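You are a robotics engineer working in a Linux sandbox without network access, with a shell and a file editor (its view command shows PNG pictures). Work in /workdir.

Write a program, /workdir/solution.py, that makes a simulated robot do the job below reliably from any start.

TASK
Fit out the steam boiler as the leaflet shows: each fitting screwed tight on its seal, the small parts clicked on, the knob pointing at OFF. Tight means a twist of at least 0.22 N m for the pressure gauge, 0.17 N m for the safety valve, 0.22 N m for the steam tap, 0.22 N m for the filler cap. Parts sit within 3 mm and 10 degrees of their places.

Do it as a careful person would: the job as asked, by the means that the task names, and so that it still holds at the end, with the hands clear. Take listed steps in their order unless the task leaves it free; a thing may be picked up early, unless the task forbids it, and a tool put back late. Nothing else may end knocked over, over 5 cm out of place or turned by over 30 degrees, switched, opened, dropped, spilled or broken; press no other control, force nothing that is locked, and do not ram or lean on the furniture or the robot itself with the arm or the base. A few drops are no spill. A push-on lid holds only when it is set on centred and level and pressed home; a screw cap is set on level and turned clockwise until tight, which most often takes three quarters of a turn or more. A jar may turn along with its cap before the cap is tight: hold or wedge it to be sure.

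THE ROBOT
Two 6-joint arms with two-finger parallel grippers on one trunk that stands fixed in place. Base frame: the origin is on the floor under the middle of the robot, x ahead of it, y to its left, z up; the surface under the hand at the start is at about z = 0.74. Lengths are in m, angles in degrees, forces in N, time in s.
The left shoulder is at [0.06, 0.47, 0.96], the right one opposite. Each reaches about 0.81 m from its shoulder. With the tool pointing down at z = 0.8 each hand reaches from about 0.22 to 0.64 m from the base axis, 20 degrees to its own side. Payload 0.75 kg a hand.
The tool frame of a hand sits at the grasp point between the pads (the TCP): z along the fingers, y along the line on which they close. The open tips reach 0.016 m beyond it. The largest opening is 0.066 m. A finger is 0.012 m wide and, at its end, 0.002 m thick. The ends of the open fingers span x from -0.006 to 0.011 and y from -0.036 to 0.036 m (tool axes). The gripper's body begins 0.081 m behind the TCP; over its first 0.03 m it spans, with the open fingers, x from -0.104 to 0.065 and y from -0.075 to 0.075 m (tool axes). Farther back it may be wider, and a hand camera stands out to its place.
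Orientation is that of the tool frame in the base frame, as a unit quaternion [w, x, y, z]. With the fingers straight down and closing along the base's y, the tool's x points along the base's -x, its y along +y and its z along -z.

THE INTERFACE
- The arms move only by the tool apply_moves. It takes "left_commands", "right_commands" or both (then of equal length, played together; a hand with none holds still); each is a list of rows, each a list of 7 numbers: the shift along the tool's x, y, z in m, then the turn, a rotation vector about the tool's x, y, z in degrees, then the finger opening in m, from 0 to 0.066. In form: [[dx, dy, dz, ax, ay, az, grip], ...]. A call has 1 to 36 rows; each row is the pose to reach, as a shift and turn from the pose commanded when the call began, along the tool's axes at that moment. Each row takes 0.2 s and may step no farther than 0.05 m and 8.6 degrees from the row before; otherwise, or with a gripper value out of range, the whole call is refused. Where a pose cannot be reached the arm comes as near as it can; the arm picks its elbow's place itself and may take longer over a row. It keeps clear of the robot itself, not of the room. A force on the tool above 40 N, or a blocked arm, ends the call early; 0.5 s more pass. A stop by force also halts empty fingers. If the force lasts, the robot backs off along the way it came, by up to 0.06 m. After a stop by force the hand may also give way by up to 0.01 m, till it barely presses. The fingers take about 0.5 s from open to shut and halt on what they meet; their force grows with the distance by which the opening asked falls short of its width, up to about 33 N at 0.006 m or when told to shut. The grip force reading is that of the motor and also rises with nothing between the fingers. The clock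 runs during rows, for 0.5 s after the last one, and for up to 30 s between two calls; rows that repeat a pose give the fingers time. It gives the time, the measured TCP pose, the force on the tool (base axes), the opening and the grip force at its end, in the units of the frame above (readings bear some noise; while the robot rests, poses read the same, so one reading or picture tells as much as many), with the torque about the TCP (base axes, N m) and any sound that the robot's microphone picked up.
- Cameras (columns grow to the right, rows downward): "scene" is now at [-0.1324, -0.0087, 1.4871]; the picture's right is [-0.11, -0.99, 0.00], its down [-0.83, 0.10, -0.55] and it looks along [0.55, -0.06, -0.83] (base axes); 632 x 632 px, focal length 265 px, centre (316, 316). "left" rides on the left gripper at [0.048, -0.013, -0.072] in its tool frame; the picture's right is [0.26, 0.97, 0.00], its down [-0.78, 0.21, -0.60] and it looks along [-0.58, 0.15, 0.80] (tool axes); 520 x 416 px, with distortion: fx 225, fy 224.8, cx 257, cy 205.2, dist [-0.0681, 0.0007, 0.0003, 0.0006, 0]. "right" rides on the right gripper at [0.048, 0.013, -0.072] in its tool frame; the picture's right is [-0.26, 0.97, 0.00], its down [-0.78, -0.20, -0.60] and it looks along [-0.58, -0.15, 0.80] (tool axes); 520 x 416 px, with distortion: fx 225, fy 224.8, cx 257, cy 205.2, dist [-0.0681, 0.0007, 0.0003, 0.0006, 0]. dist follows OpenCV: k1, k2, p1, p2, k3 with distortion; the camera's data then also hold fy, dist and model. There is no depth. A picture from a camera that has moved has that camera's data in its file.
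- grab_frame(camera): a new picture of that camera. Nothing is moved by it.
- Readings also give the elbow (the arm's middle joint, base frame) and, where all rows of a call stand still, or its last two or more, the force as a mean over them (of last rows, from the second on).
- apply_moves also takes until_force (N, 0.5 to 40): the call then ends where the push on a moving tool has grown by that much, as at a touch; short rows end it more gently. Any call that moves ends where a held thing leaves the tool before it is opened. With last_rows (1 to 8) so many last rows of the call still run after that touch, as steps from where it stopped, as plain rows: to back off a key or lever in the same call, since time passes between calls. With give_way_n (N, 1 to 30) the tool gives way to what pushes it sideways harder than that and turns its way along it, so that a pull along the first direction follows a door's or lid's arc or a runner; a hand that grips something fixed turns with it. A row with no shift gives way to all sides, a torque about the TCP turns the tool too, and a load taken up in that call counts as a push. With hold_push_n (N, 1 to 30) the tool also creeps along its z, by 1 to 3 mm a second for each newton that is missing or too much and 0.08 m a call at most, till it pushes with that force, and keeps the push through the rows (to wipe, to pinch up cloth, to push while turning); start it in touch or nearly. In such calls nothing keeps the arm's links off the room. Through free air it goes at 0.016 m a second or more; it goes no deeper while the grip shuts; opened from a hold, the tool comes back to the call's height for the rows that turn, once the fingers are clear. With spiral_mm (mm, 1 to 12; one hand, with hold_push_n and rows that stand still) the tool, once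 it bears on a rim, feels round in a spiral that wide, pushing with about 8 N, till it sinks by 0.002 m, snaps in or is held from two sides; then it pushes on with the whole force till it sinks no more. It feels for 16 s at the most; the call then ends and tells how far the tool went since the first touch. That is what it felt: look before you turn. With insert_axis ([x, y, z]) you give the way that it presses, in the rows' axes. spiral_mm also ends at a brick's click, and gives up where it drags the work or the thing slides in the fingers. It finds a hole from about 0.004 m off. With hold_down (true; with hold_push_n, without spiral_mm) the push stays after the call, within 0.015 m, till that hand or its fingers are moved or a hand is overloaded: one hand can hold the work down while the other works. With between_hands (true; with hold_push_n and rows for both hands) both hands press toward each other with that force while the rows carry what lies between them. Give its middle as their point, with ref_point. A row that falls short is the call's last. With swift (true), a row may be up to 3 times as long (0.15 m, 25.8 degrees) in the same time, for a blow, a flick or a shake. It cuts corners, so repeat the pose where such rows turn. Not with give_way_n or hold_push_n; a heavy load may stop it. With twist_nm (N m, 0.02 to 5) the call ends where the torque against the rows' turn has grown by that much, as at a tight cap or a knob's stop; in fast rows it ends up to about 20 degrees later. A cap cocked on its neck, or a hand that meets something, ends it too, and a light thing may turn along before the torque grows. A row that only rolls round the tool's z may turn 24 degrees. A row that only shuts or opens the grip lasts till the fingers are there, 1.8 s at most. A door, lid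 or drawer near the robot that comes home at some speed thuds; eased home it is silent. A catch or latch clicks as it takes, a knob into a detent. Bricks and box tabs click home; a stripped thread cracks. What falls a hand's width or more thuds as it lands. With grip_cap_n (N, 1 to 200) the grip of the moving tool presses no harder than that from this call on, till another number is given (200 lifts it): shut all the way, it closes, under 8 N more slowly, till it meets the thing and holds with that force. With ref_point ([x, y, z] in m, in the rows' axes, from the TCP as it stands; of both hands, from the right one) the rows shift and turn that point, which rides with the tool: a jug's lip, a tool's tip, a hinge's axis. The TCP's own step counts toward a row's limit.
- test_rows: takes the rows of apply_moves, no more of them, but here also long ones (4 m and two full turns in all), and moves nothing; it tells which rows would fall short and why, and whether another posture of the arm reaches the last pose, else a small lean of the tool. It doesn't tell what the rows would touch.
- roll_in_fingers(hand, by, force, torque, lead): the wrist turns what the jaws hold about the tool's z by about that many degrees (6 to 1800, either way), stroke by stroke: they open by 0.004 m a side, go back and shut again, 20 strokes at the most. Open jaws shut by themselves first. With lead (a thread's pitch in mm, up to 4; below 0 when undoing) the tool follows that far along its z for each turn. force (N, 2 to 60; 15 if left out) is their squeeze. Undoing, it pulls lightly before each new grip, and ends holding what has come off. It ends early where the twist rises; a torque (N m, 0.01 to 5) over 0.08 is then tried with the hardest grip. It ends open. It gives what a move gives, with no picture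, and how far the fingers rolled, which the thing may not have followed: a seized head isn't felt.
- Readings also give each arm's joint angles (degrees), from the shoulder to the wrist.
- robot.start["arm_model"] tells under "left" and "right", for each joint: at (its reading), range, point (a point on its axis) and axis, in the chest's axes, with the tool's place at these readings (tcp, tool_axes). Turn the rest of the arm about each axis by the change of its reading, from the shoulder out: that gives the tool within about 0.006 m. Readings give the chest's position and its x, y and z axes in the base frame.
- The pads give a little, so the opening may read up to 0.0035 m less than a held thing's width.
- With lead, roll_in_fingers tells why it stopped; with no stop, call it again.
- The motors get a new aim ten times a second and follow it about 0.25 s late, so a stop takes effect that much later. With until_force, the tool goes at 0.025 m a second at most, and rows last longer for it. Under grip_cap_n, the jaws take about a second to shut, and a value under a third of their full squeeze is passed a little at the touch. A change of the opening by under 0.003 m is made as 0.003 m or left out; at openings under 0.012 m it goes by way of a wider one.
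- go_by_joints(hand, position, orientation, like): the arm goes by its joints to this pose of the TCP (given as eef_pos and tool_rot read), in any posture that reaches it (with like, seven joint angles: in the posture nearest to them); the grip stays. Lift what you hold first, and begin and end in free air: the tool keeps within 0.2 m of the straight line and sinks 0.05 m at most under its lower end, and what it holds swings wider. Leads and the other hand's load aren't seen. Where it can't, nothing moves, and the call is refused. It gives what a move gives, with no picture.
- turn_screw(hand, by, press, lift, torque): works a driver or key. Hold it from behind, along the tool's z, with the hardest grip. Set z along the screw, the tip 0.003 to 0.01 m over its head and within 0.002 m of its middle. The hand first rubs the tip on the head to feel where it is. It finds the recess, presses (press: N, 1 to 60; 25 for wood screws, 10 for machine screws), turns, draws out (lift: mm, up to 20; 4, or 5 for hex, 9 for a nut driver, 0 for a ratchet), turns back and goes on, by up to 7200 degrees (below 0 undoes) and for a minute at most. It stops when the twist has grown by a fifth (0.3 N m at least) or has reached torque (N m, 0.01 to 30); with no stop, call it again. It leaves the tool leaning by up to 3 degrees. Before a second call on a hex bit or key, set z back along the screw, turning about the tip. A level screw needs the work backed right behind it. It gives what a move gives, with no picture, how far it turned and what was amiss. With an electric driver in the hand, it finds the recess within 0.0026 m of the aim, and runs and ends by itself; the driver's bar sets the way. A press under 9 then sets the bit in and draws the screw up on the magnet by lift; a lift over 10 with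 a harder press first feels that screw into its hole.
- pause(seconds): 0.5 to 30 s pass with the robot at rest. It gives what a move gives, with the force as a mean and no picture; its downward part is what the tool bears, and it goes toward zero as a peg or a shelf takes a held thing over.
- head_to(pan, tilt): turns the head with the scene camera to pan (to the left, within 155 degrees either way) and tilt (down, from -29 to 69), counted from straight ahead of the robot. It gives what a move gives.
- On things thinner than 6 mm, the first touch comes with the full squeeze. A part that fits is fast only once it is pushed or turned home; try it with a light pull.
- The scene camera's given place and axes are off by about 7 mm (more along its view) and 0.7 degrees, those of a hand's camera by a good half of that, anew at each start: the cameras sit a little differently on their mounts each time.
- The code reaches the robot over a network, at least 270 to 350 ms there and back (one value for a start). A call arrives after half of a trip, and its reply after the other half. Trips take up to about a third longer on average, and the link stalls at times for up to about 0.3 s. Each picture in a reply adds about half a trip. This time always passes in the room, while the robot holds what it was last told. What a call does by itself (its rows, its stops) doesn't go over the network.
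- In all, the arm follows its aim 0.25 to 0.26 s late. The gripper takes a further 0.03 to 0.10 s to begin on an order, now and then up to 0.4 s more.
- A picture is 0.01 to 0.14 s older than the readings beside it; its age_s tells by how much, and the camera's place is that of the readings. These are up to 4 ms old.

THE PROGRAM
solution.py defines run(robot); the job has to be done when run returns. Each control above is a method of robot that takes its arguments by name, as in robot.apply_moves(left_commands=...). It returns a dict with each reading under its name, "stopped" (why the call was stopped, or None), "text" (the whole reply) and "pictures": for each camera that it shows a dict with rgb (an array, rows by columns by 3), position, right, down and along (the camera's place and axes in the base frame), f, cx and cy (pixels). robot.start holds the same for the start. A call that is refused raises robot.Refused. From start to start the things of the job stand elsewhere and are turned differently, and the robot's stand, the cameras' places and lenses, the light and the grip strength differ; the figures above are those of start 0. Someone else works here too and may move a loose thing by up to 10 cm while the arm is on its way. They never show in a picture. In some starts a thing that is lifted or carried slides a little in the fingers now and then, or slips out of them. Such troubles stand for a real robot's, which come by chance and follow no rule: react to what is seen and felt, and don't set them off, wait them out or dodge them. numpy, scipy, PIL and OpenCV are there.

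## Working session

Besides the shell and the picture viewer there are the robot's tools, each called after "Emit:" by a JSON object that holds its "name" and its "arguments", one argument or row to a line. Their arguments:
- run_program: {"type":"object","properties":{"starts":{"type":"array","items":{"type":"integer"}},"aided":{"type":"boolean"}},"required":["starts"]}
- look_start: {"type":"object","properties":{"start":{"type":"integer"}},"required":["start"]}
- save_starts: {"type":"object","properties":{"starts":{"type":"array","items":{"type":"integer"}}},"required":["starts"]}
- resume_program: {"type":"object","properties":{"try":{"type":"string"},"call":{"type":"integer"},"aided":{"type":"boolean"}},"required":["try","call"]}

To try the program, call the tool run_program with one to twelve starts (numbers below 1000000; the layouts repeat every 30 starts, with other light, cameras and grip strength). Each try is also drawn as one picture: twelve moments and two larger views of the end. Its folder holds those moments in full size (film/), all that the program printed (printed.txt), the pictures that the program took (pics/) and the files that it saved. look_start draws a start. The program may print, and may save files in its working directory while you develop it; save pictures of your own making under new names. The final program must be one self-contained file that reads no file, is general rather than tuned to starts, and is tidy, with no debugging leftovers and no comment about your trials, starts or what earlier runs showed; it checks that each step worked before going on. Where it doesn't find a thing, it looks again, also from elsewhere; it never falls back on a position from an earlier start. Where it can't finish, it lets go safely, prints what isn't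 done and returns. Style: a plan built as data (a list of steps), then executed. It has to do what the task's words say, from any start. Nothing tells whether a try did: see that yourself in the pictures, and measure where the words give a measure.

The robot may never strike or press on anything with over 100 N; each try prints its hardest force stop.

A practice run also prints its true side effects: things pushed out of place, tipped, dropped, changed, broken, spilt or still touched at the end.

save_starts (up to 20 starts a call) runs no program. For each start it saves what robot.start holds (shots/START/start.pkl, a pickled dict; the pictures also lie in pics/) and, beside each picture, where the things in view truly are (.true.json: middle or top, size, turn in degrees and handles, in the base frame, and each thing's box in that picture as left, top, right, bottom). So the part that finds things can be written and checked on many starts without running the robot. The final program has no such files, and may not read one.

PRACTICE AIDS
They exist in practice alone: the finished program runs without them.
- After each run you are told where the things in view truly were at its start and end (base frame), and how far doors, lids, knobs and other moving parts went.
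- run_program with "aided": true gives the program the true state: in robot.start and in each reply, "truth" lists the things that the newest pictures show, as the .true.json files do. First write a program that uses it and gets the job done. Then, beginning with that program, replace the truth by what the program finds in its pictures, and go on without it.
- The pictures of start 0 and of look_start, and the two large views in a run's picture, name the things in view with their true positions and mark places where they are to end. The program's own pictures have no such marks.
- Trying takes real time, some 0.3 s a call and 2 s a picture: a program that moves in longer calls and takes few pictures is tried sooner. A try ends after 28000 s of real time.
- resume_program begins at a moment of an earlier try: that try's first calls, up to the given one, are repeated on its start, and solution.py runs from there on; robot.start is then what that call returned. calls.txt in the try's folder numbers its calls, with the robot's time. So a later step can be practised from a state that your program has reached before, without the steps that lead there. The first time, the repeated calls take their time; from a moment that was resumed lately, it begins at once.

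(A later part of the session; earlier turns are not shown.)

```bash
cd /workdir && cat src/d_solids.py src/e_vision.py src/f_things.py
```

```text
# ---------------------------------------------------------------------------- shapes, as cameras see them

RED, GREEN, BLUE, BRASS, STEEL, GREY, BLACK, WHITE, PALE, WOOD, VAGUE, HOLE, NOTHING = range(13)


class Solid:
    """A convex body of one material, lofted through rings of corner points."""

    def __init__(self, rings, material):
        a = np.asarray(rings, float)
        b = np.roll(a, -1, 1)
        count, sides = a.shape[:2]
        self.material, self.rings, self.corners = material, a, a.reshape(-1, 3)
        self.centre = self.corners.mean(0)
        self.radius = norm(self.corners - self.centre, axis=1).max()
        caps = [np.cross(a[i], b[i]).sum(0) for i in (0, -1)]
        normals = unit(np.vstack([np.cross(b[1:] - a[:-1], a[1:] - b[:-1]).reshape(-1, 3), caps]))
        on_face = np.vstack([((a[1:] + b[:-1]) / 2).reshape(-1, 3), a[0, 0], a[-1, 0]])
        self.normals = normals * np.sign(((on_face - self.centre) * normals).sum(1))[:, None]
        self.offsets = (self.normals * on_face).sum(1)
        walls = np.arange((count - 1) * sides).reshape(count - 1, sides)
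        bands = np.vstack([np.full(sides, walls.size), walls, np.full(sides, walls.size + 1)])
        self.start = np.vstack([a.reshape(-1, 3), a[:-1].reshape(-1, 3)])
        self.end = np.vstack([b.reshape(-1, 3), a[1:].reshape(-1, 3)])
        self.faces = np.c_[np.r_[bands[:-1].ravel(), walls.ravel()],
                           np.r_[bands[1:].ravel(), np.roll(walls, 1, 1).ravel()]]

    def moved(self, T):
        return Solid(apply(T, self.rings), self.material)

    def hit(self, eye, rays):
        """Distance along each unit ray to this solid, infinite where the ray misses it."""
        slope = rays @ self.normals.T + 1e-12
        t = (self.offsets - self.normals @ eye) / slope
        enter = np.where(slope < 0, t, -np.inf).max(1)
        leave = np.where(slope > 0, t, np.inf).min(1)
        return np.where((enter < leave) & (enter > 0), enter, np.inf)

    def outline(self, eye):
        """Start, end and outward direction of the edges that bound this solid as seen from the eye."""
        front = self.normals @ eye > self.offsets
        edges = front[self.faces[:, 0]] != front[self.faces[:, 1]]
        return self.start[edges], self.end[edges], self.normals[self.faces[edges]].sum(1)


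def lathe(material, profile, at=(0, 0), sides=24, phase=0.0, frame=None):
    """A turned solid from (radius, height) pairs in mm; with few sides, a prism."""
    angles = np.radians(phase + np.arange(sides) * 360 / sides)
    grow = 1 + 3.3 / sides ** 2 if sides > 10 else 1.0
    rings = np.array([np.c_[at[0] + r * grow * np.cos(angles), at[1] + r * grow * np.sin(angles),
                            np.full(sides, z)] for r, z in profile]) * MM
    return Solid(rings if frame is None else apply(frame, rings), material)


def drum(material, radius, low, high, chamfer=0.0, **placing):
    top = [(radius, high - chamfer), (radius - chamfer, high)] if chamfer else [(radius, high)]
    return lathe(material, [(radius, low)] + top, **placing)


def loft(material, *sections):
    """A solid through rectangles, each given as (x span, y span, height) in mm."""
    return Solid(np.array([[(x[0], y[0], z), (x[1], y[0], z), (x[1], y[1], z), (x[0], y[1], z)]
                           for x, y, z in sections]) * MM, material)


def block(material, x, y, z):
    return loft(material, (x, y, z[0]), (x, y, z[1]))


def ring(material, inner, outer, height, pieces=18):
    """The pieces of a flat ring, from sizes in mm."""
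    angles = np.linspace(0, 2 * np.pi, pieces + 1)
    spokes = np.c_[np.cos(angles), np.sin(angles), 0 * angles] * (1 + 3.3 / pieces ** 2)
    return [Solid((np.array([inner * a, outer * a, outer * b, inner * b]) + [[[0, 0, 0]], [[0, 0, height]]]) * MM,
                  material) for a, b in zip(spokes, spokes[1:])]


def within_cone(centres, radii, rays):
    """Which balls each ray from the origin passes through: one row for a ball."""
    along = np.maximum(centres @ rays.T, 0)
    return (centres ** 2).sum(-1)[..., None] - along ** 2 < np.square(radii)[..., None]


class Shape:
    """Solids that move as one."""

    def __init__(self, *solids):
        self.solids = solids
        self.centres = np.array([solid.centre for solid in solids])
        self.radii = np.array([solid.radius for solid in solids])
        self.corners = np.vstack([solid.corners for solid in solids])
        self.centre = (self.corners.min(0) + self.corners.max(0)) / 2
        self.radius = norm(self.corners - self.centre, axis=1).max()

    @cached_property
    def skin(self):
        """Points spread evenly over the open faces, with their normals and materials; the length
        of a normal is the point's weight, which makes small patches of a colour count for more."""
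        rng, samples = np.random.default_rng(0), []
        hulls = [ConvexHull(solid.corners) for solid in self.solids]
        density = 300 / sum(hull.area for hull in hulls)
        for solid, hull in zip(self.solids, hulls):
            a, b, c = np.moveaxis(solid.corners[hull.simplices], 1, 0)
            areas = np.cumsum(norm(np.cross(b - a, c - a), axis=1)) / 2 * density
            faces = np.searchsorted(areas, np.arange(rng.random(), areas[-1]))
            points = np.einsum('nk,nkd->nd', rng.dirichlet([1, 1, 1], len(faces)), solid.corners[hull.simplices[faces]])
            samples.append(np.c_[points, hull.equations[faces, :3], np.full(len(faces), solid.material)])
        samples = np.vstack(samples)
        outside = samples[:, :3] + 0.02 * MM * samples[:, 3:6]
        buried = np.any([(outside @ solid.normals.T < solid.offsets).all(1) for solid in self.solids], 0)
        samples = samples[~buried & (samples[:, 6] < VAGUE)]
        materials = samples[:, 6].astype(int)
        return samples[:, :3], samples[:, 3:6] / np.sqrt(np.bincount(materials)[materials, None] + 3), materials


def cast(bodies, rays):
    """Distance and material of what each ray meets first; bodies are (shape, pose in the camera's frame)."""
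    distance, material = np.full(len(rays), np.inf), np.full(len(rays), NOTHING)
    for shape, T in bodies:
        near = np.flatnonzero(within_cone(apply(T, shape.centre), shape.radius, rays))
        if not len(near):
            continue
        eye, local = -T[:3, 3] @ T[:3, :3], rays[near] @ T[:3, :3]
        for solid, passes in zip(shape.solids, within_cone(shape.centres - eye, shape.radii, local)):
            if passes.any():
                t, which = solid.hit(eye, local[passes]), near[passes]
                closer = t < distance[which]
                distance[which[closer]], material[which[closer]] = t[closer], solid.material
    return distance, material


# ---------------------------------------------------------------------------- fitting shapes to pictures

TONES = np.array([(1 / 3, 1 / 3, 1 / 3), (1, -1, 0), (0.5, 0.5, -1)])


def material_maps(rgb):
    """For each material, how much each pixel looks like it, from 0 to 255."""
    r, g, b = cv2.split(cv2.GaussianBlur(rgb.astype(np.float32) / 255, (0, 0), 0.7))
    high, low = np.maximum(np.maximum(r, g), b), np.minimum(np.minimum(r, g), b)
    scale = high + 0.06
    red = ramp((r - g - np.maximum(g - b, 0)) / scale, 0.18, 0.36)
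    yellow = (g - b) / (g + 0.03)
    gleam = ramp(g / scale, 0.82, 0.88) * ramp(yellow, 0.08, 0.18) * ramp(r, 0.8, 0.95)
    brass = np.maximum(ramp(yellow, 0.41, 0.55) * (r > 0.9 * g) * (r < 2.2 * g), gleam)
    colourless = ramp((high - low + 0.5 * (r - b)) / scale, 0.42, 0.24)
    brown = ramp((r - b) / scale, 0.15, 0.3) * (1 - red) * (1 - brass) * (r > g)
    level = np.quantile(r[brown > 0.9], 0.5) if (brown > 0.9).any() else 0.5
    level = np.clip(level, 0.38, 0.62)
    grey = colourless * ramp(high, 0.13, 0.24)
    dark = np.maximum(ramp(high, 0.27, 0.17), ramp(high / cv2.blur(scale, (15, 15)), 0.72, 0.52))
    black = np.maximum(colourless * ramp(high, 0.75, 0.45), 0.8 * dark * (1 - brass) * (1 - red))
    maps = {RED: red, GREEN: ramp((g - np.maximum(r, b)) / scale, 0.05, 0.22), BLUE: ramp((b - r) / scale, 0.25, 0.45),
            BRASS: brass, STEEL: grey, GREY: grey, BLACK: black,
            WHITE: colourless * ramp(low, 0.5, 0.72), PALE: colourless * ramp(low / level, 0.7, 0.95),
            WOOD: brown * ramp(r / level, 1.25, 1.5), VAGUE: 0 * r, HOLE: 0 * r, NOTHING: brown * (1 - black)}
    return np.array([(maps[material] * 255).astype(np.uint8) for material in range(NOTHING + 1)])


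class View:
    """One picture and the lens that took it."""

    def __init__(self, picture):
        self.rgb = np.ascontiguousarray(picture['rgb'], np.uint8)
        self.size = np.array(self.rgb.shape[1::-1])
        self.focal = np.array([picture['f'], picture.get('fy', picture['f'])])
        self.middle = np.array([picture['cx'], picture['cy']])
        self.distortion = picture.get('dist', np.zeros(5))
        self.maps = material_maps(self.rgb)

    def project(self, points):
        x, y = np.moveaxis(points[..., :2] / np.maximum(points[..., 2:], 1e-3), -1, 0)
        k1, k2, p1, p2 = self.distortion[:4]
        square = np.minimum(x * x + y * y, 3.6)
        radial = 1 + square * (k1 + k2 * square)
        return np.stack([x * radial + 2 * p1 * x * y + p2 * (square + 2 * x * x),
                         y * radial + 2 * p2 * x * y + p1 * (square + 2 * y * y)], -1) * self.focal + self.middle

    def rays(self, pixels):
        rays = np.c_[(pixels - self.middle) / self.focal, np.ones(len(pixels))]
        for _ in range(8):
            rays[:, :2] += (pixels - self.project(rays)) / self.focal
        return unit(rays)

    def contains(self, pixels, border=4):
        return ((pixels > border) & (pixels < self.size - 1 - border)).all(-1)

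    def cells(self, pixels, cell=1):
        """Row and column indices of the cells that hold these pixels."""
        index = ((np.clip(pixels, 0, self.size - 1) + 0.5) / cell).astype(int)
        return index[..., 1], index[..., 0]

    def likeness(self, materials, pixels):
        return self.maps[(materials, *self.cells(pixels))] / 255


class Backdrop:
    """What the known bodies hide in a view, and which colours they account for."""
    CELL = 4

    def __init__(self, view, bodies):
        columns, rows = -(-view.size // self.CELL)
        pixels = (np.mgrid[:rows, :columns][::-1].reshape(2, -1).T + 0.5) * self.CELL - 0.5
        distance, material = (a.reshape(rows, columns) for a in cast(bodies, view.rays(pixels)))
        self.view, self.distance = view, distance
        colourless = (STEEL, GREY, BLACK, WHITE, PALE)
        self.fresh = np.array([cv2.erode((~np.isin(material, colourless if kind in colourless else kind))
                                         .astype(np.uint8), np.ones((3, 3))) for kind in range(NOTHING + 1)])

    def evidence(self, points, materials):
        """For points in the camera's frame: whether each would show, and whether its material shows there."""
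        pixels = self.view.project(points)
        cells = self.view.cells(pixels, self.CELL)
        shows = self.view.contains(pixels) & (self.distance[cells] > norm(points, axis=-1) * 0.95 - 0.004)
        return shows * self.fresh[(materials, *cells)], self.view.likeness(materials, pixels)

    def overlap(self, shape, poses):
        """How well the shape, at each pose, covers pixels of its own colours: 1 at best, 0 where unseen."""
        points, normals, materials = shape.skin
        points = apply(poses, points)
        facing = np.maximum(-(normals @ np.swapaxes(poses[:, :3, :3], 1, 2) * unit(points)).sum(-1), 0)
        shows, likeness = self.evidence(points, materials)
        return (facing * shows * (likeness - 0.35) / 0.65).sum(1) / (facing.sum(1) + 1e-9)


def search(score, covariance, seeds=None, rounds=8):
    """The parameters that score best near any of the seeds, bred from the best so far in ever smaller steps."""
    rng = np.random.default_rng(0)
    root = np.linalg.cholesky(covariance)
    seeds = np.zeros((1, len(root))) if seeds is None else seeds
    kept = np.c_[np.zeros(seeds.shape), seeds, score(seeds)]
    for i in range(rounds):
        young = np.resize(kept, (max(160, 3 * len(kept)), kept.shape[1]))
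        z, seed = np.split(young[:, :-1], 2, axis=1)
        z += rng.normal(size=z.shape) * (rng.random(z.shape) < 0.6) * 1.2 * 0.7 ** i
        young[:, -1] = score(seed + z @ root.T) - 0.006 * (z ** 2).sum(1)
        kept = np.vstack([kept, young])
        kept = kept[np.argsort(-kept[:, -1])[:max(4, 32 >> i // 2)]]
    z, seed = np.split(kept[0, :-1], 2)
    return seed + root @ z, kept[0, -1]


class Outline:
    """The open outline of a shape in a view, and the picture's edges that lie nearest to it."""

    def __init__(self, view, shape, T, others, reach):
        eye = -T[:3, 3] @ T[:3, :3]
        edges = [solid.outline(eye) for solid in shape.solids]
        inner = np.repeat([solid.material for solid in shape.solids], [len(edge[0]) for edge in edges])
        start, end, outward = (np.vstack(column) for column in zip(*edges))
        start, end, outward = apply(T, start), apply(T, end), outward @ T[:3, :3].T
        lengths = norm(np.cross(unit(start), unit(end)), axis=1) * view.focal[0]
        marks = np.arange(1.0, lengths.sum(), max(2.5, lengths.sum() / 700))
        i = np.searchsorted(np.cumsum(lengths), marks)
        points = end[i] + ((np.cumsum(lengths)[i] - marks) / lengths[i])[:, None] * (start - end)[i]
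        framed = view.contains(view.project(points)) & (points[:, 2] > 0.55 * norm(points[:, :2], axis=1))
        points, i = points[framed], i[framed]
        side = unit(np.cross(points, (end - start)[i]))
        side *= np.sign((side * outward[i]).sum(1) + 1e-12)[:, None] / view.focal[0]
        rays = np.vstack([unit(unit(points) + k * side) for k in (-1.5, 0.3, 1.5)])
        distance, material = (a.reshape(3, -1) for a in cast([(shape, T)] + others, rays))
        depth = norm(points, axis=1)
        alone = (material[1] == material[2]) | (material[1] == VAGUE)
        open_ = (material[0] == inner[i]) & (material[2] != inner[i]) & alone \
            & (distance[1] > depth - 0.0015) & (distance[2] > depth - 0.006)
        self.points, self.count = points[open_], open_.sum()
        if self.count:
            self.match(view, unit(end - start)[i][open_], side[open_], inner[i][open_], material[2][open_], reach)

    def match(self, view, tangent, side, inner, outer, reach):
        pixels = view.project(self.points)
        along = unit(view.project(self.points + 1e-4 * tangent) - pixels)
        across = along[:, ::-1] * [1, -1]
        across *= np.sign(((view.project(self.points + 0.02 * side) - pixels) * across).sum(1))[:, None]
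        steps = np.arange(-reach - 2, reach + 2.01, 0.5)
        line = pixels[:, None] + steps[:, None] * across[:, None]
        tones = sum(cv2.remap(view.rgb, (line + k * along[:, None]).astype(np.float32), None, cv2.INTER_CUBIC,
                              borderMode=cv2.BORDER_REPLICATE) / 765 for k in (-0.8, 0, 0.8)) @ TONES.T
        slope = norm(tones[:, 2:] - tones[:, :-2], axis=2)
        before, here, after = slope[:, 2:-4], slope[:, 3:-3], slope[:, 4:-2]
        fall = [maps[:, :-8] - maps[:, 8:] for maps in (view.likeness(m[:, None], line) for m in (inner, outer))]
        contrast = np.clip(np.maximum(fall[0], 0.5 * (fall[0] - fall[1])), 0, 1)
        merit = here / (here + 0.08) * (0.4 + 0.6 * contrast) * np.exp(-0.5 * (steps[4:-4] / (0.8 * reach)) ** 2)
        merit *= (here >= before) & (here > after)
        best = np.arange(self.count), merit.argmax(1)
        a, b, c = before[best], here[best], after[best]
        self.offset = steps[4:-4][best[1]] + 0.25 * np.clip((a - c) / (a - 2 * b + c - 1e-9), -2, 2)
        self.weight = (merit[best] > 0) * b ** 2 / (b ** 2 + 0.04 ** 2) * (0.4 + 0.6 * contrast[best])
        moves = [np.broadcast_to(axis, self.points.shape) for axis in np.eye(3)]
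        moves += [np.radians(np.cross(axis, self.points)) for axis in np.eye(3)]
        self.rates = np.stack([((view.project(self.points + 1e-6 * move) - pixels) * across).sum(1) * 1e6
                               for move in moves], 1)

    @property
    def support(self):
        """How many points of the outline lie on an edge of the right colours."""
        return (self.weight * np.exp(-(self.offset / 1.2) ** 2)).sum() if self.count else 0.0


VIEW_DOUBT = np.diag([0.15 * MM] * 3 + [0.07] * 3) ** 2


def fit(targets, covariance, x=None, reaches=(6, 5, 4, 3, 2, 2)):
    """Moves parameters till outlines lie on edges. A target is (view, shape, place, other bodies), where
    place(x) is the shape's pose in that view. Returns the parameters, their covariance and the outlines."""
    prior = np.linalg.inv(covariance)
    x = np.zeros(len(prior)) if x is None else x
    probe = np.sqrt(np.diag(covariance)) * 1e-3
    for reach in reaches:
        outlines, terms = [], []
        for view, shape, place, others in targets:
            poses = place(np.vstack([x, x + np.diag(probe)]))
            outlines.append(Outline(view, shape, poses[0], others, reach))
            if outlines[-1].count > 5:
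                moves = poses[1:] @ inverse(poses[0])
                terms.append((outlines[-1], np.c_[moves[:, :3, 3], turn_of(moves[:, :3, :3])].T / probe))
        twists = [np.zeros(6) for _ in terms]
        for width in (0.8, 0.5, 0.35, 0.3):
            information, pull, sums = prior.copy(), -prior @ x, []
            for (outline, chain), twist in zip(terms, twists):
                weight = outline.weight / (1 + ((outline.rates @ twist - outline.offset) / (width * reach)) ** 2) ** 2
                H, g = outline.rates.T @ (weight[:, None] * outline.rates), outline.rates.T @ (weight * outline.offset)
                soften = np.linalg.inv(np.eye(6) + H @ VIEW_DOUBT)
                sums.append((soften @ H, soften @ g))
                information += chain.T @ sums[-1][0] @ chain
                pull += chain.T @ sums[-1][1]
            step = np.linalg.solve(information, pull)
            twists = [chain @ step + VIEW_DOUBT @ (g - H @ chain @ step) for (_, chain), (H, g) in zip(terms, sums)]
        x = x + step
    return x, np.linalg.inv(information), outlines


def agreement(outlines):
    """The share of the outlines that the pictures bear out."""
    return sum(outline.support for outline in outlines) / (sum(outline.count for outline in outlines) + 10)


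def vary(T, centre, x):
    """T turned about its own z by x[6], then nudged by x[:6] about a centre given in its own frame."""
    return nudge(T, x[..., :6], apply(T, centre)) @ rot('z', x[..., 6])


# ---------------------------------------------------------------------------- the things of the job
# Sizes are in mm. A part's frame lies at its lower end, z along its axis; the boiler's on its top face.

BOILER_HEIGHT = 0.100
STUDS = {'GAUGE': (100, 13.6, 4.8, 2.2), 'SAFETY': (0, 15.15, 6.45, 3.75), 'STEAM': (-100, 16.85, 8.2, 5.4)}
SITES = {'WATER': (-36, 100), 'OUTLET': (-36, -105), 'red post': (-10, 30), 'green post': (-56, 30),
         'knob pin': (-39, -35), **{name: (56, stud[0]) for name, stud in STUDS.items()}}


def boiler_marks():
    solids = []
    for y, hexagon, radius, bore in STUDS.values():
        solids += [drum(BRASS, hexagon, 0, 4.6, at=(56, y), sides=6), drum(BRASS, radius, 4.6, 22.8, 0.65, at=(56, y)),
                   drum(HOLE, bore, 22.8, 22.85, at=(56, y), sides=14)]
    for site, colour, disc, radius in (('red post', RED, 11.9, 4.7), ('green post', GREEN, 13.4, 6.3)):
        solids += [drum(colour, disc, 0, 0.3, at=SITES[site]), drum(WHITE, radius, 0.3, 8.6, 0.65, at=SITES[site])]
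    water, outlet = {'at': SITES['WATER'], 'sides': 32}, {'at': SITES['OUTLET']}
    return solids + [drum(BRASS, 25.9, 0, 4.6, **water), drum(BRASS, 19.25, 4.6, 30.8, 0.65, **water),
                     drum(BLACK, 14.15, 30.8, 30.85, **water), drum(STEEL, 2.85, 0, 11.8, 0.65, at=SITES['knob pin']),
                     drum(STEEL, 10.9, 0, 20, **outlet), drum(HOLE, 5.05, 20, 20.05, **outlet)]


BOILER_BOX = loft(GREY, ((-88, 98), (-145.6, 145.6), -86), ((-88, 98), (-145.6, 145.6), -3.4),
                  ((-84.6, 94.6), (-142.2, 142.2), 0))
BOILER_CASE = Shape(BOILER_BOX)
BOILER_MARKS = Shape(*boiler_marks())
BOILER = Shape(BOILER_BOX, *BOILER_MARKS.solids)
BOILER_FOOT = Shape(block(BLACK, (-91, 101), (-149, 149), (-100, -74)), block(GREY, (-7, 17), (-172, 172), (-100, -94)))
BOILER_BULKS = [slab((-90, 100), (-148, 148), (-100, 0)), slab((-7, 17), (-172, 172), (-100, -93)),
                post(26, 0, 4.6, SITES['WATER']), post(19.3, 0, 31, SITES['WATER']), post(11, 0, 20, SITES['OUTLET']),
                post(4.7, 0, 8.6, SITES['red post']), post(6.3, 0, 8.6, SITES['green post']),
                post(2.9, 0, 12, SITES['knob pin'])]
for y_, hexagon_, radius_, _ in STUDS.values():
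    BOILER_BULKS += [post(hexagon_, 0, 4.6, (56, y_)), post(radius_, 0, 23, (56, y_))]

LEAFLET = Shape(block(WHITE, (0, 3), (-210, 210), (0, 306)).moved(rot('y', 30)))
LEAFLET_BULK = slab((-4, 40), (-220, 220), (0, 315)).moved(rot('y', 30))
TABLE_TOP = slab((-212, 400), (-650, 650), (-200, 100))
OFF_TABLE = Shape(block(GREY, (-3000, -212), (-3000, 3000), (-110, -100)),
                  *(block(GREY, (-212, 3000), (650 * s, 3000 * s), (-110, -100)) for s in (1, -1)))
ROOM_BULKS = [slab((-300, 190), (-900, 900), (700, 850))] + [post(100, 740, 1020, (60, y)) for y in (-470, 470)]

FINGER = [Shape(loft(BLACK, ((-26.4, 23.35), (7.13 * s, 32.9 * s), -55), ((-0.65, 9.17), (0, 1.93 * s), 16)))
          for s in (1, -1)]
KNUCKLE = [Shape(drum(BLACK, 13, 7.5 * s, 31 * s, sides=16, frame=shift(0.0166, 0, -0.0511) @ rot('x', -90)),
                 block(BLACK, (-25, 28), (7.5 * s, 32 * s), (-85, -55))) for s in (1, -1)]


AZIMUTHS = np.arange(0, 360, 15)
LEANS = np.arange(-135, 136, 7.5)
HALF_TIP = 4.9


class Hold:
    """A way to put the fingertips on a thing: how low on its axis they come, how wide it is between them, how
    far past the axis they reach, the step between the azimuths at which they fit, and how far beside the axis
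    they meet. With no depth, their lowest corners stand on the thing. A loose hold shuts only to that width."""

    def __init__(self, low, width, depth=5.5, step=15, aside=0, most_lean=135, loose=False):
        self.low, self.width, self.aside, self.loose = low * MM, width * MM, aside * MM, loose
        self.middle = np.array([0, 0, max(low + 4, 2)]) * MM
        sine, cosine = np.sin(np.radians(LEANS)), np.cos(np.radians(LEANS))
        dip = depth * np.abs(cosine) + HALF_TIP * np.abs(sine) * (depth > 0)
        self.points = TIP + np.c_[HALF_TIP * np.sign(LEANS) * (depth == 0), 0 * sine, 0 * sine - depth] * MM
        self.tools = shift(z=(low + dip[:, None]) * MM) @ rot('z', AZIMUTHS) @ shift(y=aside * MM) \
            @ (rot('y', 180 - LEANS) @ shift(*-self.points.T))[:, None]
        self.fits = (np.abs(LEANS[:, None]) <= most_lean) & (AZIMUTHS % step == 0)
        self.any_spin = step == 15

    def opening(self, play):
        return min(WIDE, self.width + 2 * play)


class Thing:
    """Something on the table: how it looks, the room it takes, and how a hand may take it."""

    def __init__(self, name, colour, solids, bulks, tilts=(0,), period=0, holds=(), squeeze=22):
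        self.name, self.colour, self.shape, self.bulks, self.holds = name, colour, Shape(*solids), bulks, holds
        self.tilts = tilts            # of its axis, in the poses in which it can rest; the usual one first
        self.period = period          # its look repeats after this turn about its axis; 0 if it is round
        self.squeeze = squeeze        # N, with which it is carried
        self.whole = self.shape       # what it looks like with all that it carries at the start
        self.middle = UP * self.shape.skin[0][self.shape.skin[2] == colour, 2].mean()
        self.height = self.shape.corners[:, 2].max()
        self.haunts = []              # poses in which it is looked for first
        self.T, self.fitted, self.jammed = None, False, False
        self.misses = self.turned = 0
        if name not in PEG_SEATS:
            for hold in holds:
                gaps = clearance(shift(z=2) @ hold.tools, hand_balls(hold.opening(0.002)),
                                 [bulk.moved(shift(z=2)) for bulk in bulks])
                hold.fits &= gaps.reshape(hold.fits.shape) > 0

    @property
    def centre(self):
        return apply(self.T, self.middle)

    def resting(self, tilt, x, y, floor):
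        """Its pose when it rests at that tilt with its middle over x, y."""
        T = max(rot('y', tilt) @ rot('z', np.arange(0, 360, 30)) @ pose(-self.middle), key=self.lowest)
        return shift(x, y, floor - self.lowest(T)) @ T

    def lowest(self, T):
        return apply(T, self.shape.corners)[:, 2].min()


def seal(name, colour, inner, outer, cradle=None):
    """A small ring is pinched lightly. A big one is cradled off its peg, and else taken by its wall."""
    chord = np.sqrt(inner ** 2 - HALF_TIP ** 2)
    holds = [Hold(0.2, 2 * outer - 2.2, most_lean=55, loose=True)] if cradle is None else \
        [Hold(-10.5, cradle, 12, most_lean=30, loose=True),
         Hold(0.6, outer - chord, aside=(outer + chord) / 2, most_lean=55)]
    return Thing(name, colour, ring(colour, inner, outer, 4), [post(outer, 0, 4)], holds=holds, squeeze=20)


def lens(name, colour, radius):
    return Thing(name, colour, [drum(colour, radius, 0, 17, 0.8)], [post(radius, 0, 17)], (0, 90, 180),
                 holds=[Hold(6, 2 * radius)])


SEAL_PEGS = {'black seal': ((-35, -35), 18.2), 'green seal': ((35, -35), 7.7), 'blue seal': ((35, 40), 4.0),
             'red seal': ((-35, 40), 5.7)}
PEG_SEATS = {name: shift(x * MM, y * MM, 0.022) for name, ((x, y), _) in SEAL_PEGS.items()}
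FITTING_PEGS = [((40, 38), 18), ((-39, 39), 7.5), ((-39, -45), 4.5), ((40, -45), 6)]
SPOUT = shift(z=0.03) @ rot('y', 90)


def make_things():
    """Everything that lies about, in the order in which it is best looked for."""
    board = block(WOOD, (-80, 80), (-80, 80), (0, 10))
    pegs = [solid for at, radius in SEAL_PEGS.values()
            for solid in (drum(WOOD, radius + 3.7, 10, 22, at=at), drum(WOOD, radius, 22, 27.6, at=at))]
    lobes = [drum(RED, 6.4, 0, 16, at=rot('z', a)[:2, 0] * 13.6, sides=14) for a in range(0, 360, 60)]
    things = [
        Thing('seal board', WOOD, [board] + pegs, [slab((-80, 80), (-80, 80), (0, 10))]
              + [bulk for at, radius in SEAL_PEGS.values()
                 for bulk in (post(radius + 3.7, 10, 22, at), post(radius, 22, 27.6, at))], period=360),
        Thing('fitting board', WOOD, [board] + [drum(VAGUE, radius, 10, 20, at=at) for at, radius in FITTING_PEGS],
              [slab((-80, 80), (-80, 80), (0, 10))] + [post(radius, 10, 20, at) for at, radius in FITTING_PEGS],
              period=360),
        Thing('stopper stand', WOOD, [drum(WOOD, 22, 0, 20), drum(HOLE, 5, 20, 20.05)], [post(22, 0, 20)]),
        seal('black seal', BLACK, 19.8, 25.8, 49.3), seal('green seal', GREEN, 9.05, 15.05, 27.3),
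        seal('red seal', RED, 7.25, 13.35), seal('blue seal', BLUE, 5.55, 11.75),
        Thing('filler cap', BLACK, [drum(BLACK, 24.6, 0, 46, 0.8, sides=32)], [post(25, 0, 46)], (0, 90, 180),
              holds=[Hold(30, 49.6, 7)]),
        Thing('pressure gauge', PALE,
              [drum(BRASS, 11.5, 0, 22, sides=6, phase=30), drum(BRASS, 8.5, 22, 27.5),
               drum(VAGUE, 24.75, 27.5, 45, 1.6, sides=32), drum(PALE, 22.4, 45, 45.05, sides=32)],
              [post(11.5, 0, 27.5), post(24.8, 27.5, 45)], (0, 63, 180), 60, [Hold(31, 49.5)]),
        Thing('strainer', STEEL,
              [drum(STEEL, 12.5, 0, 22), drum(STEEL, 18, 22, 24, sides=32), block(STEEL, (-7, 7), (-2.5, 2.5), (24, 38))],
              [post(12.5, 0, 22), post(18, 22, 24), slab((-7, 7), (-2.5, 2.5), (24, 38))], (0, 80), 180,
              [Hold(27.5, 5, 4.5, 180)]),
        Thing('red handwheel', RED, [drum(RED, 20, 0, 16, sides=6)] + lobes, [post(19, 0, 16)], (0, 90, 180), 60,
              [Hold(4, 35.2, step=60)]),
        Thing('safety valve', BRASS,
              [drum(BRASS, 13, 0, 18, sides=6, phase=30), drum(BRASS, 10.45, 18, 30.1),
               lathe(BRASS, [(12.5, 30.1), (12.5, 53.8), (6.3, 57)]), drum(RED, 3, 57, 62, sides=14),
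               drum(RED, 6.55, 62, 66), drum(HOLE, 6.8, -0.05, 0)],
              [post(12.7, 0, 54), post(6.6, 54, 66)], (89, 0), 60, [Hold(40, 25), Hold(31, 25)]),
        Thing('steam tap', BRASS,
              [drum(BRASS, 14.75, 0, 18, sides=6, phase=30), drum(BRASS, 12.15, 18, 45.9, 0.65),
               drum(STEEL, 2.8, 45.9, 57.5, 0.7, sides=14), drum(HOLE, 8.4, -0.05, 0),
               lathe(BRASS, [(5.1, 10), (5.2, 20), (4, 25.8)], sides=14, frame=SPOUT)],
              [post(14.5, 0, 18), post(12.2, 18, 46), post(3, 46, 58), post(5.5, 0, 26).moved(SPOUT)], (95, 0), 360,
              [Hold(37.5, 24.3)]),
        Thing('heat knob', BLACK,
              [drum(BLACK, 16.4, 0, 20, 0.9), block(WHITE, (0.8, 15.1), (-2.15, 2.15), (20, 20.1))],
              [post(16.4, 0, 20)], (0, 90, 180), 360, [Hold(7, 32.8)]),
        Thing('blue stopper', BLUE, [lathe(STEEL, [(3.2, 0), (4.2, 1), (4.2, 16.2)]), drum(BLUE, 10, 16.2, 36, 0.7)],
              [post(4.2, 0, 16), post(10, 16, 36)], (91, 180), holds=[Hold(23, 20)]),
        lens('green lens', GREEN, 10), lens('red lens', RED, 8.5)]
    things = {thing.name: thing for thing in things}
    things['seal board'].whole = Shape(board, *pegs, *(solid.moved(seat) for name, seat in PEG_SEATS.items()
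                                                       for solid in things[name].shape.solids))
    return things
```

```bash
cd /workdir && cat src/g_world.py src/h_moves.py
```

```text
# ---------------------------------------------------------------------------- what is known of the scene

# The unknowns of the calibration, with their usual sizes: for each arm its joint offsets, its camera's
# mount and its footing; then the height and tilt of the robot's stand, and the boiler's shift and turn.
ARM_DOUBT = [1.0, 0.6, 0.6, 3.0, 2.0, 3.5] + [3.5 * MM] * 3 + [0.35] * 3 + [1.5 * MM] * 3 + [0.15] * 2
DOUBT = np.diag(ARM_DOUBT * 2 + [2 * MM, 0.3, 0.3, 0.012, 0.012, 1.2]) ** 2
OWN = {'left': slice(0, 17), 'right': slice(17, 34)}
CELL = 0.004
LIKELY, SURE = 0.38, 0.72
GRID = np.stack(np.meshgrid(np.arange(0.235, 0.83, CELL), np.arange(-0.66, 0.66, CELL), indexing='ij'), -1)


def from_above(side, point, tilt=0.0, azimuth=0.0, roll=0.0):
    """A tool pose pointing down at a point, leaning outward from the shoulder or by an azimuth from that."""
    outward = heading(np.asarray(point) - SHOULDER[side])
    return shift(*np.moveaxis(point, -1, 0)) @ rot('z', outward + azimuth) @ rot('y', 180 - tilt) @ rot('z', roll)


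class World:
    """The arms' true joint angles, the boiler's place and the things' places, all worked out from pictures."""

    def __init__(self, robot):
        self.robot = robot
        self.arms = {side: Arm(robot, side) for side in SIDES}
        self.things = make_things()
        self.views, self.rng = [], np.random.default_rng(0)
        self.errors, self.doubt = np.zeros(len(DOUBT)), DOUBT
        self.first_views = {}
        self.boiler_guess = self.leaflet = None

    # The calibration

    def mount(self, side, errors):
        return nudge(nominal_mount(side), errors[..., OWN[side]][..., 6:12])

    def stand(self, side, errors):
        zero = 0 * errors[..., :1]
        footing = nudge(np.eye(4), np.concatenate([errors[..., OWN[side]][..., 12:], zero], -1), SHOULDER[side])
        whole = np.concatenate([zero, zero, errors[..., 34:37], zero], -1)
        return nudge(np.eye(4), whole, np.array([0.45, 0, TABLE])) @ footing

    def camera(self, view, errors=None):
        errors = self.errors if errors is None else errors
        tool = forward(view.side, view.read + errors[..., OWN[view.side]][..., :6])
        return self.stand(view.side, errors) @ tool @ self.mount(view.side, errors)

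    def boiler_at(self, errors):
        return shift(errors[..., 37], errors[..., 38]) @ self.boiler_guess @ rot('z', errors[..., 39])

    @property
    def boiler(self):
        return self.boiler_at(self.errors)

    def adopt(self, errors, doubt):
        self.errors, self.doubt = errors, doubt
        for side, arm in self.arms.items():
            arm.offset, arm.mount, arm.stand = errors[OWN[side]][:6], self.mount(side, errors), self.stand(side, errors)

    def calibrate(self, targets, search_with=(), least=0.25):
        """Updates the calibration from (view, shape, place, others), if the pictures bear the fit out."""
        targets = [(view, shape, lambda x, place=place: place(self.errors + x), others)
                   for view, shape, place, others in targets]
        start, reaches = None, (3, 2, 2)
        if search_with:
            backdrops = [Backdrop(view, others) for view, _, _, others in targets]
            seeds = self.rng.multivariate_normal(0 * self.errors, 0.6 * self.doubt, 500)
            start, _ = search(lambda x: np.mean([backdrop.overlap(shape, target[2](x)) for backdrop, target, shapes
                                                 in zip(backdrops, targets, search_with) for shape in shapes], 0),
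                              0.3 * self.doubt, seeds, rounds=10)
            reaches = (9, 7, 5, 4, 3, 2, 2)
        x, doubt, outlines = fit(targets, self.doubt, start, reaches)
        trusted = bool(agreement(outlines) > least and sum(outline.support for outline in outlines) > 40)
        if trusted:
            self.adopt(self.errors + x, doubt)
        return trusted

    def finger_targets(self, view):
        return [(view, finger, lambda errors, s=s: inverse(self.mount(view.side, errors)) @ shift(y=s * view.width / 2),
                 self.hand_bodies(view)[2:]) for finger, s in zip(FINGER, (1, -1))]

    def boiler_target(self, view):
        others = [body for body in self.bodies(view) if body[0] is not BOILER]
        return view, BOILER, lambda errors: inverse(self.camera(view, errors)) @ self.boiler_at(errors), others

    def calibrate_mount(self, view):
        """Fits the camera's mount to the open fingers in its picture."""
        self.first_views[view.side] = view
        found = self.calibrate(self.finger_targets(view), [[finger] for finger in FINGER])
        clear = np.isinf(Backdrop(view, self.hand_bodies(view)).distance)
        view.past_fingers = cv2.erode(clear.astype(np.uint8), np.ones((7, 7))) > 0
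        return found

    def calibrate_on_boiler(self, view, searching=False):
        view.shows_boiler = self.calibrate([self.boiler_target(view)], [[BOILER, BOILER_MARKS]] * searching)
        return view.shows_boiler

    def calibrate_afresh(self, views):
        """Solves for the whole calibration from all these views at once."""
        targets = [self.boiler_target(view) for view in views if view.shows_boiler]
        targets += [target for view in views for target in self.finger_targets(view)]
        errors, doubt, _ = fit(targets, DOUBT, self.errors, (4, 3, 2, 2))
        self.adopt(errors, doubt)

    def find_fixtures(self, picture):
        """A first place for the boiler, and the leaflet's, from a picture of the head camera."""
        view = View(picture)
        back = inverse(pose(picture['position'], np.array([picture['right'], picture['down'], picture['along']]).T))
        backdrop = Backdrop(view, [])

        def place(x, height):
            return shift(x[..., 0], x[..., 1], height + x[..., 2]) @ rot('z', x[..., 3])

        def locate(shapes, xs, ys, height, turn_doubt):
            seeds = np.array([(x, y, 0, 0) for x in xs for y in ys])
            doubt = np.diag([0.008, 0.008, 0.005, turn_doubt]) ** 2
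            x, score = search(lambda x: np.mean([backdrop.overlap(shape, back @ place(x, height))
                                                 for shape in shapes], 0), doubt, seeds)
            x += fit([(view, shapes[0], lambda dx: back @ place(x + dx, height), [])], doubt)[0]
            return place(x * [1, 1, 0, 1], height), score

        across = np.arange(-0.2, 0.21, 0.012)
        boiler, score = locate([BOILER, BOILER_MARKS], np.arange(0.36, 0.61, 0.012), across, TABLE + BOILER_HEIGHT, 1)
        self.boiler_guess = pose(boiler[:3, 3])
        self.leaflet = locate([LEAFLET], np.arange(0.64, 0.79, 0.02), across[::2], TABLE, 4)[0]
        return score > 0.25

    # What stands where

    def placed(self, without=()):
        held = [arm.held for arm in self.arms.values()]
        return [thing for thing in self.things.values()
                if thing.T is not None and thing not in without and thing not in held]

    def bulks(self, without=()):
        bulks = ROOM_BULKS + [LEAFLET_BULK.moved(self.leaflet)] + [bulk.moved(self.boiler) for bulk in BOILER_BULKS]
        return bulks + [bulk.moved(thing.T) for thing in self.placed(without) for bulk in thing.bulks]

    def hand_bodies(self, view):
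        back = inverse(self.arms[view.side].mount)
        return [(shape, back @ shift(y=s * view.width / 2)) for pair in (FINGER, KNUCKLE)
                for shape, s in zip(pair, (1, -1))]

    def bodies(self, view, without=()):
        """All known bodies in the frame of a view's camera."""
        back = inverse(self.camera(view))
        bodies = self.hand_bodies(view) + [(BOILER, back @ self.boiler), (BOILER_FOOT, back @ self.boiler),
                                           (LEAFLET, back @ self.leaflet), (OFF_TABLE, back @ self.boiler)]
        if view.held is not None and view.held not in without:
            bodies.append((view.held.shape, inverse(self.arms[view.side].mount) @ view.in_hand))
        return bodies + [(thing.shape, back @ thing.T) for thing in self.placed(without)]

    def floor(self, xy):
        """The height of what a thing would rest on at these places."""
        supports = [bulk.moved(self.boiler) for bulk in BOILER_BULKS]
        supports += [bulk.moved(thing.T) for thing in self.placed() if thing.colour == WOOD for bulk in thing.bulks]
        height = np.full(xy.shape[:-1], TABLE)
        for bulk in supports:
            inside = bulk.distance(np.concatenate([xy, np.full(height.shape + (1,), bulk.T[2, 3])], -1)) < 0
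            height = np.maximum(height, inside * (bulk.T[2, 3] + bulk.half[2]))
        return height

    # Looking

    def view_of(self, arm, picture):
        view = View(picture)
        view.side, view.read, view.width = arm.side, arm.read, arm.width
        view.held, view.in_hand = arm.held, arm.in_hand
        self.views = self.views[-29:] + [view]
        return view

    def look(self, arm):
        return self.view_of(arm, self.robot.grab_frame(camera=arm.side)['pictures'][arm.side])

    def sharpness(self, side, camera, points, distance):
        """From 0 to 1, how well a hand's camera at that pose shows each point, past its open fingers."""
        view = self.first_views[side]
        local = apply(inverse(camera), points)
        pixels, far = view.project(local), norm(local, axis=1)
        shows = view.contains(pixels, 20) & (local[:, 2] > 0.6 * far) & view.past_fingers[view.cells(pixels, 4)]
        rays = unit(points - camera[:3, 3])
        for solid, T in ((BOILER_BOX, self.boiler), (LEAFLET.solids[0], self.leaflet)):
            shows &= solid.hit(apply(inverse(T), camera[:3, 3]), rays @ T[:3, :3]) > far
        return shows * np.minimum(1, (distance / far) ** 2) * ramp(-rays[:, 2], 0.2, 0.65)

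    def coverage(self, views, points, distance):
        return sum(self.sharpness(view.side, self.camera(view), points, distance) for view in views)

    def vantage(self, arm, points, worth, distance, bulks, unlike=()):
        """How much of what is worth seeing an empty hand's camera can show, and from which joint angles;
        postures like those of the given views count less."""
        count, uniform = 2000, self.rng.uniform
        back = uniform(0.7, 1.25, count) * distance - 0.075
        tools = from_above(arm.side, points[self.rng.choice(len(points), count, p=worth / worth.sum())],
                           uniform(0, 55, count), uniform(-130, 130, count), uniform(-180, 180, count)) \
            @ shift(uniform(-0.05, 0.4, count) * back - 0.01, 0, -back)
        q = arm.joints_for(tools)
        usable = np.flatnonzero((slack(q) > 2) & (tools[:, 1, 3] * SIGN[arm.side] > -0.15))[:250]
        if len(usable):
            usable = usable[clearance(tools[usable], hand_balls(WIDE), bulks) > 0.022][:110]
        gains = np.array([worth @ self.sharpness(arm.side, tools[i] @ arm.mount, points, distance) for i in usable])
        gains /= 1 + np.abs(q[usable] - arm.q).max(1) / 700
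        for view in unlike:
            gains *= ramp(norm((q[usable] - view.read) * [2, 1.5, 1.5, 1, 1, 0.7], axis=1), 10, 130)
        return (gains.max(), q[usable[gains.argmax()]]) if len(gains) else (0.0, None)

    # Finding things

    def refine(self, thing, T, views, doubt, shape=None, reaches=(6, 5, 4, 3, 2, 2)):
        """The pose near T at which the thing's outline lies on the pictures' edges, and how well it does."""
        shape, centre = shape or thing.shape, thing.middle
        scenes = [(view, inverse(self.camera(view)), self.bodies(view, [thing])) for view in views]
        x, _, outlines = fit([(view, shape, lambda x, back=back: back @ vary(T, centre, x), others)
                              for view, back, others in scenes], np.diag(doubt) ** 2, reaches=reaches)
        return vary(T, centre, x), outlines

    def best_spin(self, thing, T, views, shape):
        """T turned about its axis to where a spout, a mark or a corner shows."""
        spins = T @ rot('z', np.arange(0, thing.period or 1, 90 if thing.colour == WOOD else 15))
        lowest = np.array([thing.lowest(spin) for spin in spins])
        spins = spins[lowest > lowest.max() - 0.003]
        scenes = [(view, inverse(self.camera(view)), self.bodies(view, [thing])) for view in views]
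        return T if len(spins) == 1 else max(spins, key=lambda spin: sum(
            Outline(view, shape, back @ spin, others, 3).support for view, back, others in scenes))

    def uneven(self, thing, T):
        under = apply(T, thing.middle)[:2] + thing.shape.radius * np.vstack([(0, 0), rot('z', AZIMUTHS)[:, :2, 0]])
        on_peg = thing.name in PEG_SEATS and abs(T[2, 3] - TABLE - PEG_SEATS[thing.name][2, 3]) < 0.006
        return thing.colour != WOOD and not on_peg and np.ptp(self.floor(under)) > 0.003

    def rest_doubt(self, thing, T, spread, swing):
        """How far a resting thing may be from T, in the order of vary(); on level ground its tilt is known."""
        uneven, lying = self.uneven(thing, T), abs(T[2, 2]) < 0.8
        tipping = 4 if uneven else 2 if lying else 0.3
        return np.array([spread, spread, (4 if uneven else 2) * MM, tipping, tipping, swing if lying else 0.1, 10])

    def grounded(self, thing, T, rest):
        """T on the peg that it is close to, or else at the height of a resting pose if the ground is even."""
        board = self.things['seal board']
        if thing.name in PEG_SEATS and board.T is not None and norm(gap(board.T @ PEG_SEATS[thing.name], T)[:3]) < 0.012:
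            return board.T @ PEG_SEATS[thing.name]
        return T if self.uneven(thing, T) else above(T, apply(rest, thing.middle)[2] - apply(T, thing.middle)[2])

    def sightings(self, thing, backdrops):
        """The places where most views show a patch of the thing's colour."""
        height = thing.resting(thing.tilts[0], 0, 0, 0)
        height = apply(height, thing.shape.skin[0][thing.shape.skin[2] == thing.colour])[:, 2].mean()
        points = np.dstack([GRID, self.floor(GRID) + height])
        seen = weight = 0
        for backdrop in backdrops:
            local = apply(inverse(self.camera(backdrop.view)), points)
            shows, likeness = backdrop.evidence(local, thing.colour)
            shows = shows / (norm(local, axis=-1) ** 2 + 0.05) * 0.1
            seen, weight = seen + shows * likeness, weight + shows
        size = 0.4 * thing.shape.radius / CELL
        near, wide = (cv2.GaussianBlur(seen / (weight + 0.15), (0, 0), size * k) for k in (1, 2.5))
        response = near - 0.7 * wide
        peaks = (response == cv2.dilate(response, np.ones((2 * int(2 * size) + 3,) * 2))) & (response > 0.06)
        return GRID[peaks][np.argsort(-response[peaks])[:4]]

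    def try_at(self, thing, T, backdrops):
        """The merit of the best pose for the thing resting about as at T, and that pose."""
        shape, tilt = thing.whole, angle_between(T[:3, 2], UP)
        probes = apply(T, shape.centre) + 0.6 * shape.radius * np.vstack([np.eye(3), -np.eye(3)[:2]])
        shown = [self.coverage([backdrop.view], probes, 0.1).mean() for backdrop in backdrops]
        backdrops = [backdrops[i] for i in np.argsort(shown)[::-1][:3] if shown[i] > 0.15 * max(shown)]
        if not backdrops:
            return 0.0, None
        views, lying = [backdrop.view for backdrop in backdrops], 20 < tilt < 160
        backs = [inverse(self.camera(view)) for view in views]

        def overlap(poses):
            return np.mean([backdrop.overlap(shape, back @ poses) for backdrop, back in zip(backdrops, backs)], 0)

        yaws, spins = range(0, 360 if lying else 1, 20), range(0, thing.period or 1, 90 if lying else 15)
        seeds = np.array([(0, 0, 0, 0, 0, yaw, spin) for yaw in yaws for spin in spins], float)
        doubt = self.rest_doubt(thing, T, 0.002 + 0.12 * shape.radius, 12)
        x, score = search(lambda x: overlap(vary(T, thing.middle, x)), np.diag(doubt) ** 2, seeds)
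        best = (0.0, None)
        for flip in (0, 180)[:1 + lying]:
            if score > 0.1 and best[0] < SURE:
                found, _ = self.refine(thing, vary(T, thing.middle, x + flip * np.eye(7)[5]), views, doubt, shape, (6, 4))
                found = self.best_spin(thing, found, views, shape)
                found, outlines = self.refine(thing, found, views, doubt, shape, (4, 3, 2))
                merit = agreement(outlines) + 0.3 * overlap(found[None])[0] - 0.05 * (abs(tilt - thing.tilts[0]) > 20)
                best = max(best, (merit, self.grounded(thing, found, T)), key=lambda claim: claim[0])
        return best

    def claim(self, thing, backdrops):
        """The merit of the thing's likeliest pose in these views, and that pose."""
        places, board = self.sightings(thing, backdrops), self.things['seal board']
        starts = thing.haunts + [thing.resting(tilt, *xy, self.floor(xy)) for tilt in thing.tilts for xy in places]
        if thing.name in PEG_SEATS and board.T is not None:
            starts.insert(0, board.T @ PEG_SEATS[thing.name])
        best = (0.0, None)
        for T in starts:
            if best[0] < SURE:
                best = max(best, self.try_at(thing, T, backdrops), key=lambda found: found[0])
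        return best

    def identify(self, views):
        """Places the things that are not yet placed: the wooden ones in turn, then whichever shows best."""
        missing = [thing for thing in self.things.values() if thing.T is None]
        for group in [[t] for t in missing if t.colour == WOOD] + [[t for t in missing if t.colour != WOOD]]:
            claims = {}
            while group:
                if len(claims) < len(group):
                    backdrops = [Backdrop(view, self.bodies(view)) for view in views]
                    claims.update({thing: self.claim(thing, backdrops) for thing in group if thing not in claims})
                winner = max(group, key=lambda thing: claims[thing][0])
                if claims[winner][0] < LIKELY:
                    break
                winner.T = claims.pop(winner)[1]
                group.remove(winner)
                claims = {thing: (merit, T) for thing, (merit, T) in claims.items() if T is None or norm(
                    apply(T, thing.middle) - winner.centre) > 0.7 * (thing.shape.radius + winner.shape.radius)}

    def review(self, views):
        """Places anew whatever these views show not to be where it was, and what is missing."""
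        gone = {}
        for thing in self.placed():
            if not thing.fitted and self.coverage(views, thing.centre[None], 0.2)[0] > 0.9:
                backdrops = [Backdrop(view, self.bodies(view, [thing])) for view in views]
                if self.try_at(thing, thing.T, backdrops)[0] < LIKELY:
                    gone[thing], thing.T = thing.T, None
        self.identify(views)
        for thing, T in gone.items():
            thing.T = T if thing.T is None else thing.T


# ---------------------------------------------------------------------------- getting about and looking round

TABLE_CLUTTER = slab((230, 900), (-700, 700), (740, 815))
BOILER_CLUTTER = slab((-90, 100), (-148, 148), (0, 45))
SURVEY_POINTS = GRID[::7, ::7].reshape(-1, 2)


class Mover(World):
    """Moves one arm at a time, while the other waits aside."""

    def rest_posture(self, side):
        return solve(side, from_above(side, [0.30, 0.42 * SIGN[side], 1.06]))

    def balls(self, arm):
        balls = hand_balls(max(arm.grip, arm.width))
        if arm.held is None:
            return balls
        points = np.vstack([bulk.moved(arm.in_hand).surface() for bulk in arm.held.bulks])
        return np.vstack([balls, np.c_[points, np.full(len(points), 0.002)]])

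    def go(self, arm, q, bulks=None):
        """Takes an arm to these joint angles by a free way."""
        for other in self.arms.values():
            if other is not arm and np.abs(other.q - self.rest_posture(other.side))[:3].max() > 12:
                self.travel(other, self.rest_posture(other.side), bulks)
        self.travel(arm, q, bulks)

    def travel(self, arm, q, bulks):
        bulks = self.bulks() if bulks is None else bulks
        if not arm.in_step:
            arm.jump(arm.q)
        for margin in (0.028, 0.015, 0.006):
            path = route(arm, arm.q, q, self.balls(arm), bulks, margin)
            if path is not None:
                break
        else:
            raise Trouble(f'no free way for the {arm.side} arm')
        arm.insist(arm.follow(path[1:], pace=0.9 if margin > 0.02 and not arm.cradling else 0.5))

    def sweep(self, arm, points, worth, views, distance, most, bulks):
        """Takes pictures of those points that the views so far show least, while that pays."""
        arm.grip = WIDE
        for _ in range(most if worth.any() else 0):
            wanted = worth * 0.3 ** self.coverage(views, points, distance)
            gain, q = self.vantage(arm, points, wanted, distance, bulks)
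            if gain < 0.02 * worth.sum():
                return
            self.go(arm, q, bulks)
            views.append(self.look(arm))
            self.calibrate_on_boiler(views[-1])

    def field(self, side):
        """Points just over the table and the boiler, and how far each is this arm's to look at."""
        points = np.c_[SURVEY_POINTS, self.floor(SURVEY_POINTS) + 0.015]
        open_ = (norm(points - SHOULDER[side], axis=1) < 0.8) & (LEAFLET_BULK.moved(self.leaflet).distance(points) > 0.02)
        return points, open_ * ramp(points[:, 1] * SIGN[side], -0.08, 0.02) * ramp(np.abs(points[:, 1]), 0.7, 0.55)

    def survey(self):
        """Calibrates both arms on the boiler and finds what lies on the table."""
        views = [self.view_of(arm, self.robot.start['pictures'][side]) for side, arm in self.arms.items()]
        for view in views:
            self.calibrate_mount(view)
        for side, arm in self.arms.items():
            arm.jump(self.rest_posture(side))
        if not self.find_fixtures(self.robot.grab_frame(camera='scene')['pictures']['scene']):
            raise Trouble('the boiler is not in sight')
        for view in views:
            self.calibrate_on_boiler(view, searching=True)
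        for side, arm in self.arms.items():
            own = [view for view in views if view.side == side and view.shows_boiler]
            for distance in (0.3, 0.24, 0.22, 0.2, 0.2, 0.24, 0.24):
                if len(own) < 5:
                    marks, bulks = apply(self.boiler, BOILER_MARKS.centres), self.bulks() + [TABLE_CLUTTER]
                    self.go(arm, self.vantage(arm, marks + 0.005 * UP, np.ones(len(marks)), distance, bulks, own)[1], bulks)
                    views.append(self.look(arm))
                    own += [views[-1]] * self.calibrate_on_boiler(views[-1], searching=len(own) < 4)
            if len(own) < 4:
                raise Trouble(f'the {side} camera cannot make out the boiler')
            points, worth = self.field(side)
            self.sweep(arm, points, worth * (points[:, 2] < 0.8), views, 0.3, 7, bulks)
        self.calibrate_afresh(views)
        self.identify(views)
        for arm in list(self.arms.values())[::-1] * 2:
            if any(thing.T is None for thing in self.things.values()):
                points, worth = self.field(arm.side)
                self.sweep(arm, points, worth * (points[:, 2] < 0.8), views, 0.2, 4, self.bulks() + [TABLE_CLUTTER])
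                self.identify(views)

    def find(self, thing, places):
        """Looks for a thing in new pictures: round the places where it may be, then farther and farther off."""
        bulks, views = self.bulks() + [TABLE_CLUTTER, BOILER_CLUTTER.moved(self.boiler)], []
        thing.T = None
        arms = sorted(self.arms.values(), key=lambda arm: norm(places[-1] - SHOULDER[arm.side]))
        for radius, distance, most in ((0.06, 0.19, 3), (0.15, 0.22, 3), (0.3, 0.26, 4), (2, 0.26, 7), (2, 0.2, 8)):
            for arm in arms:
                points, worth = self.field(arm.side)
                off, count = norm(points[:, None, :2] - np.array(places)[:, :2], axis=2).min(1), len(views)
                self.sweep(arm, points, worth * (off < radius), views, distance, most, bulks)
                if len(views) > count:
                    self.review(views)
                if thing.T is not None:
                    return True
        return False
```

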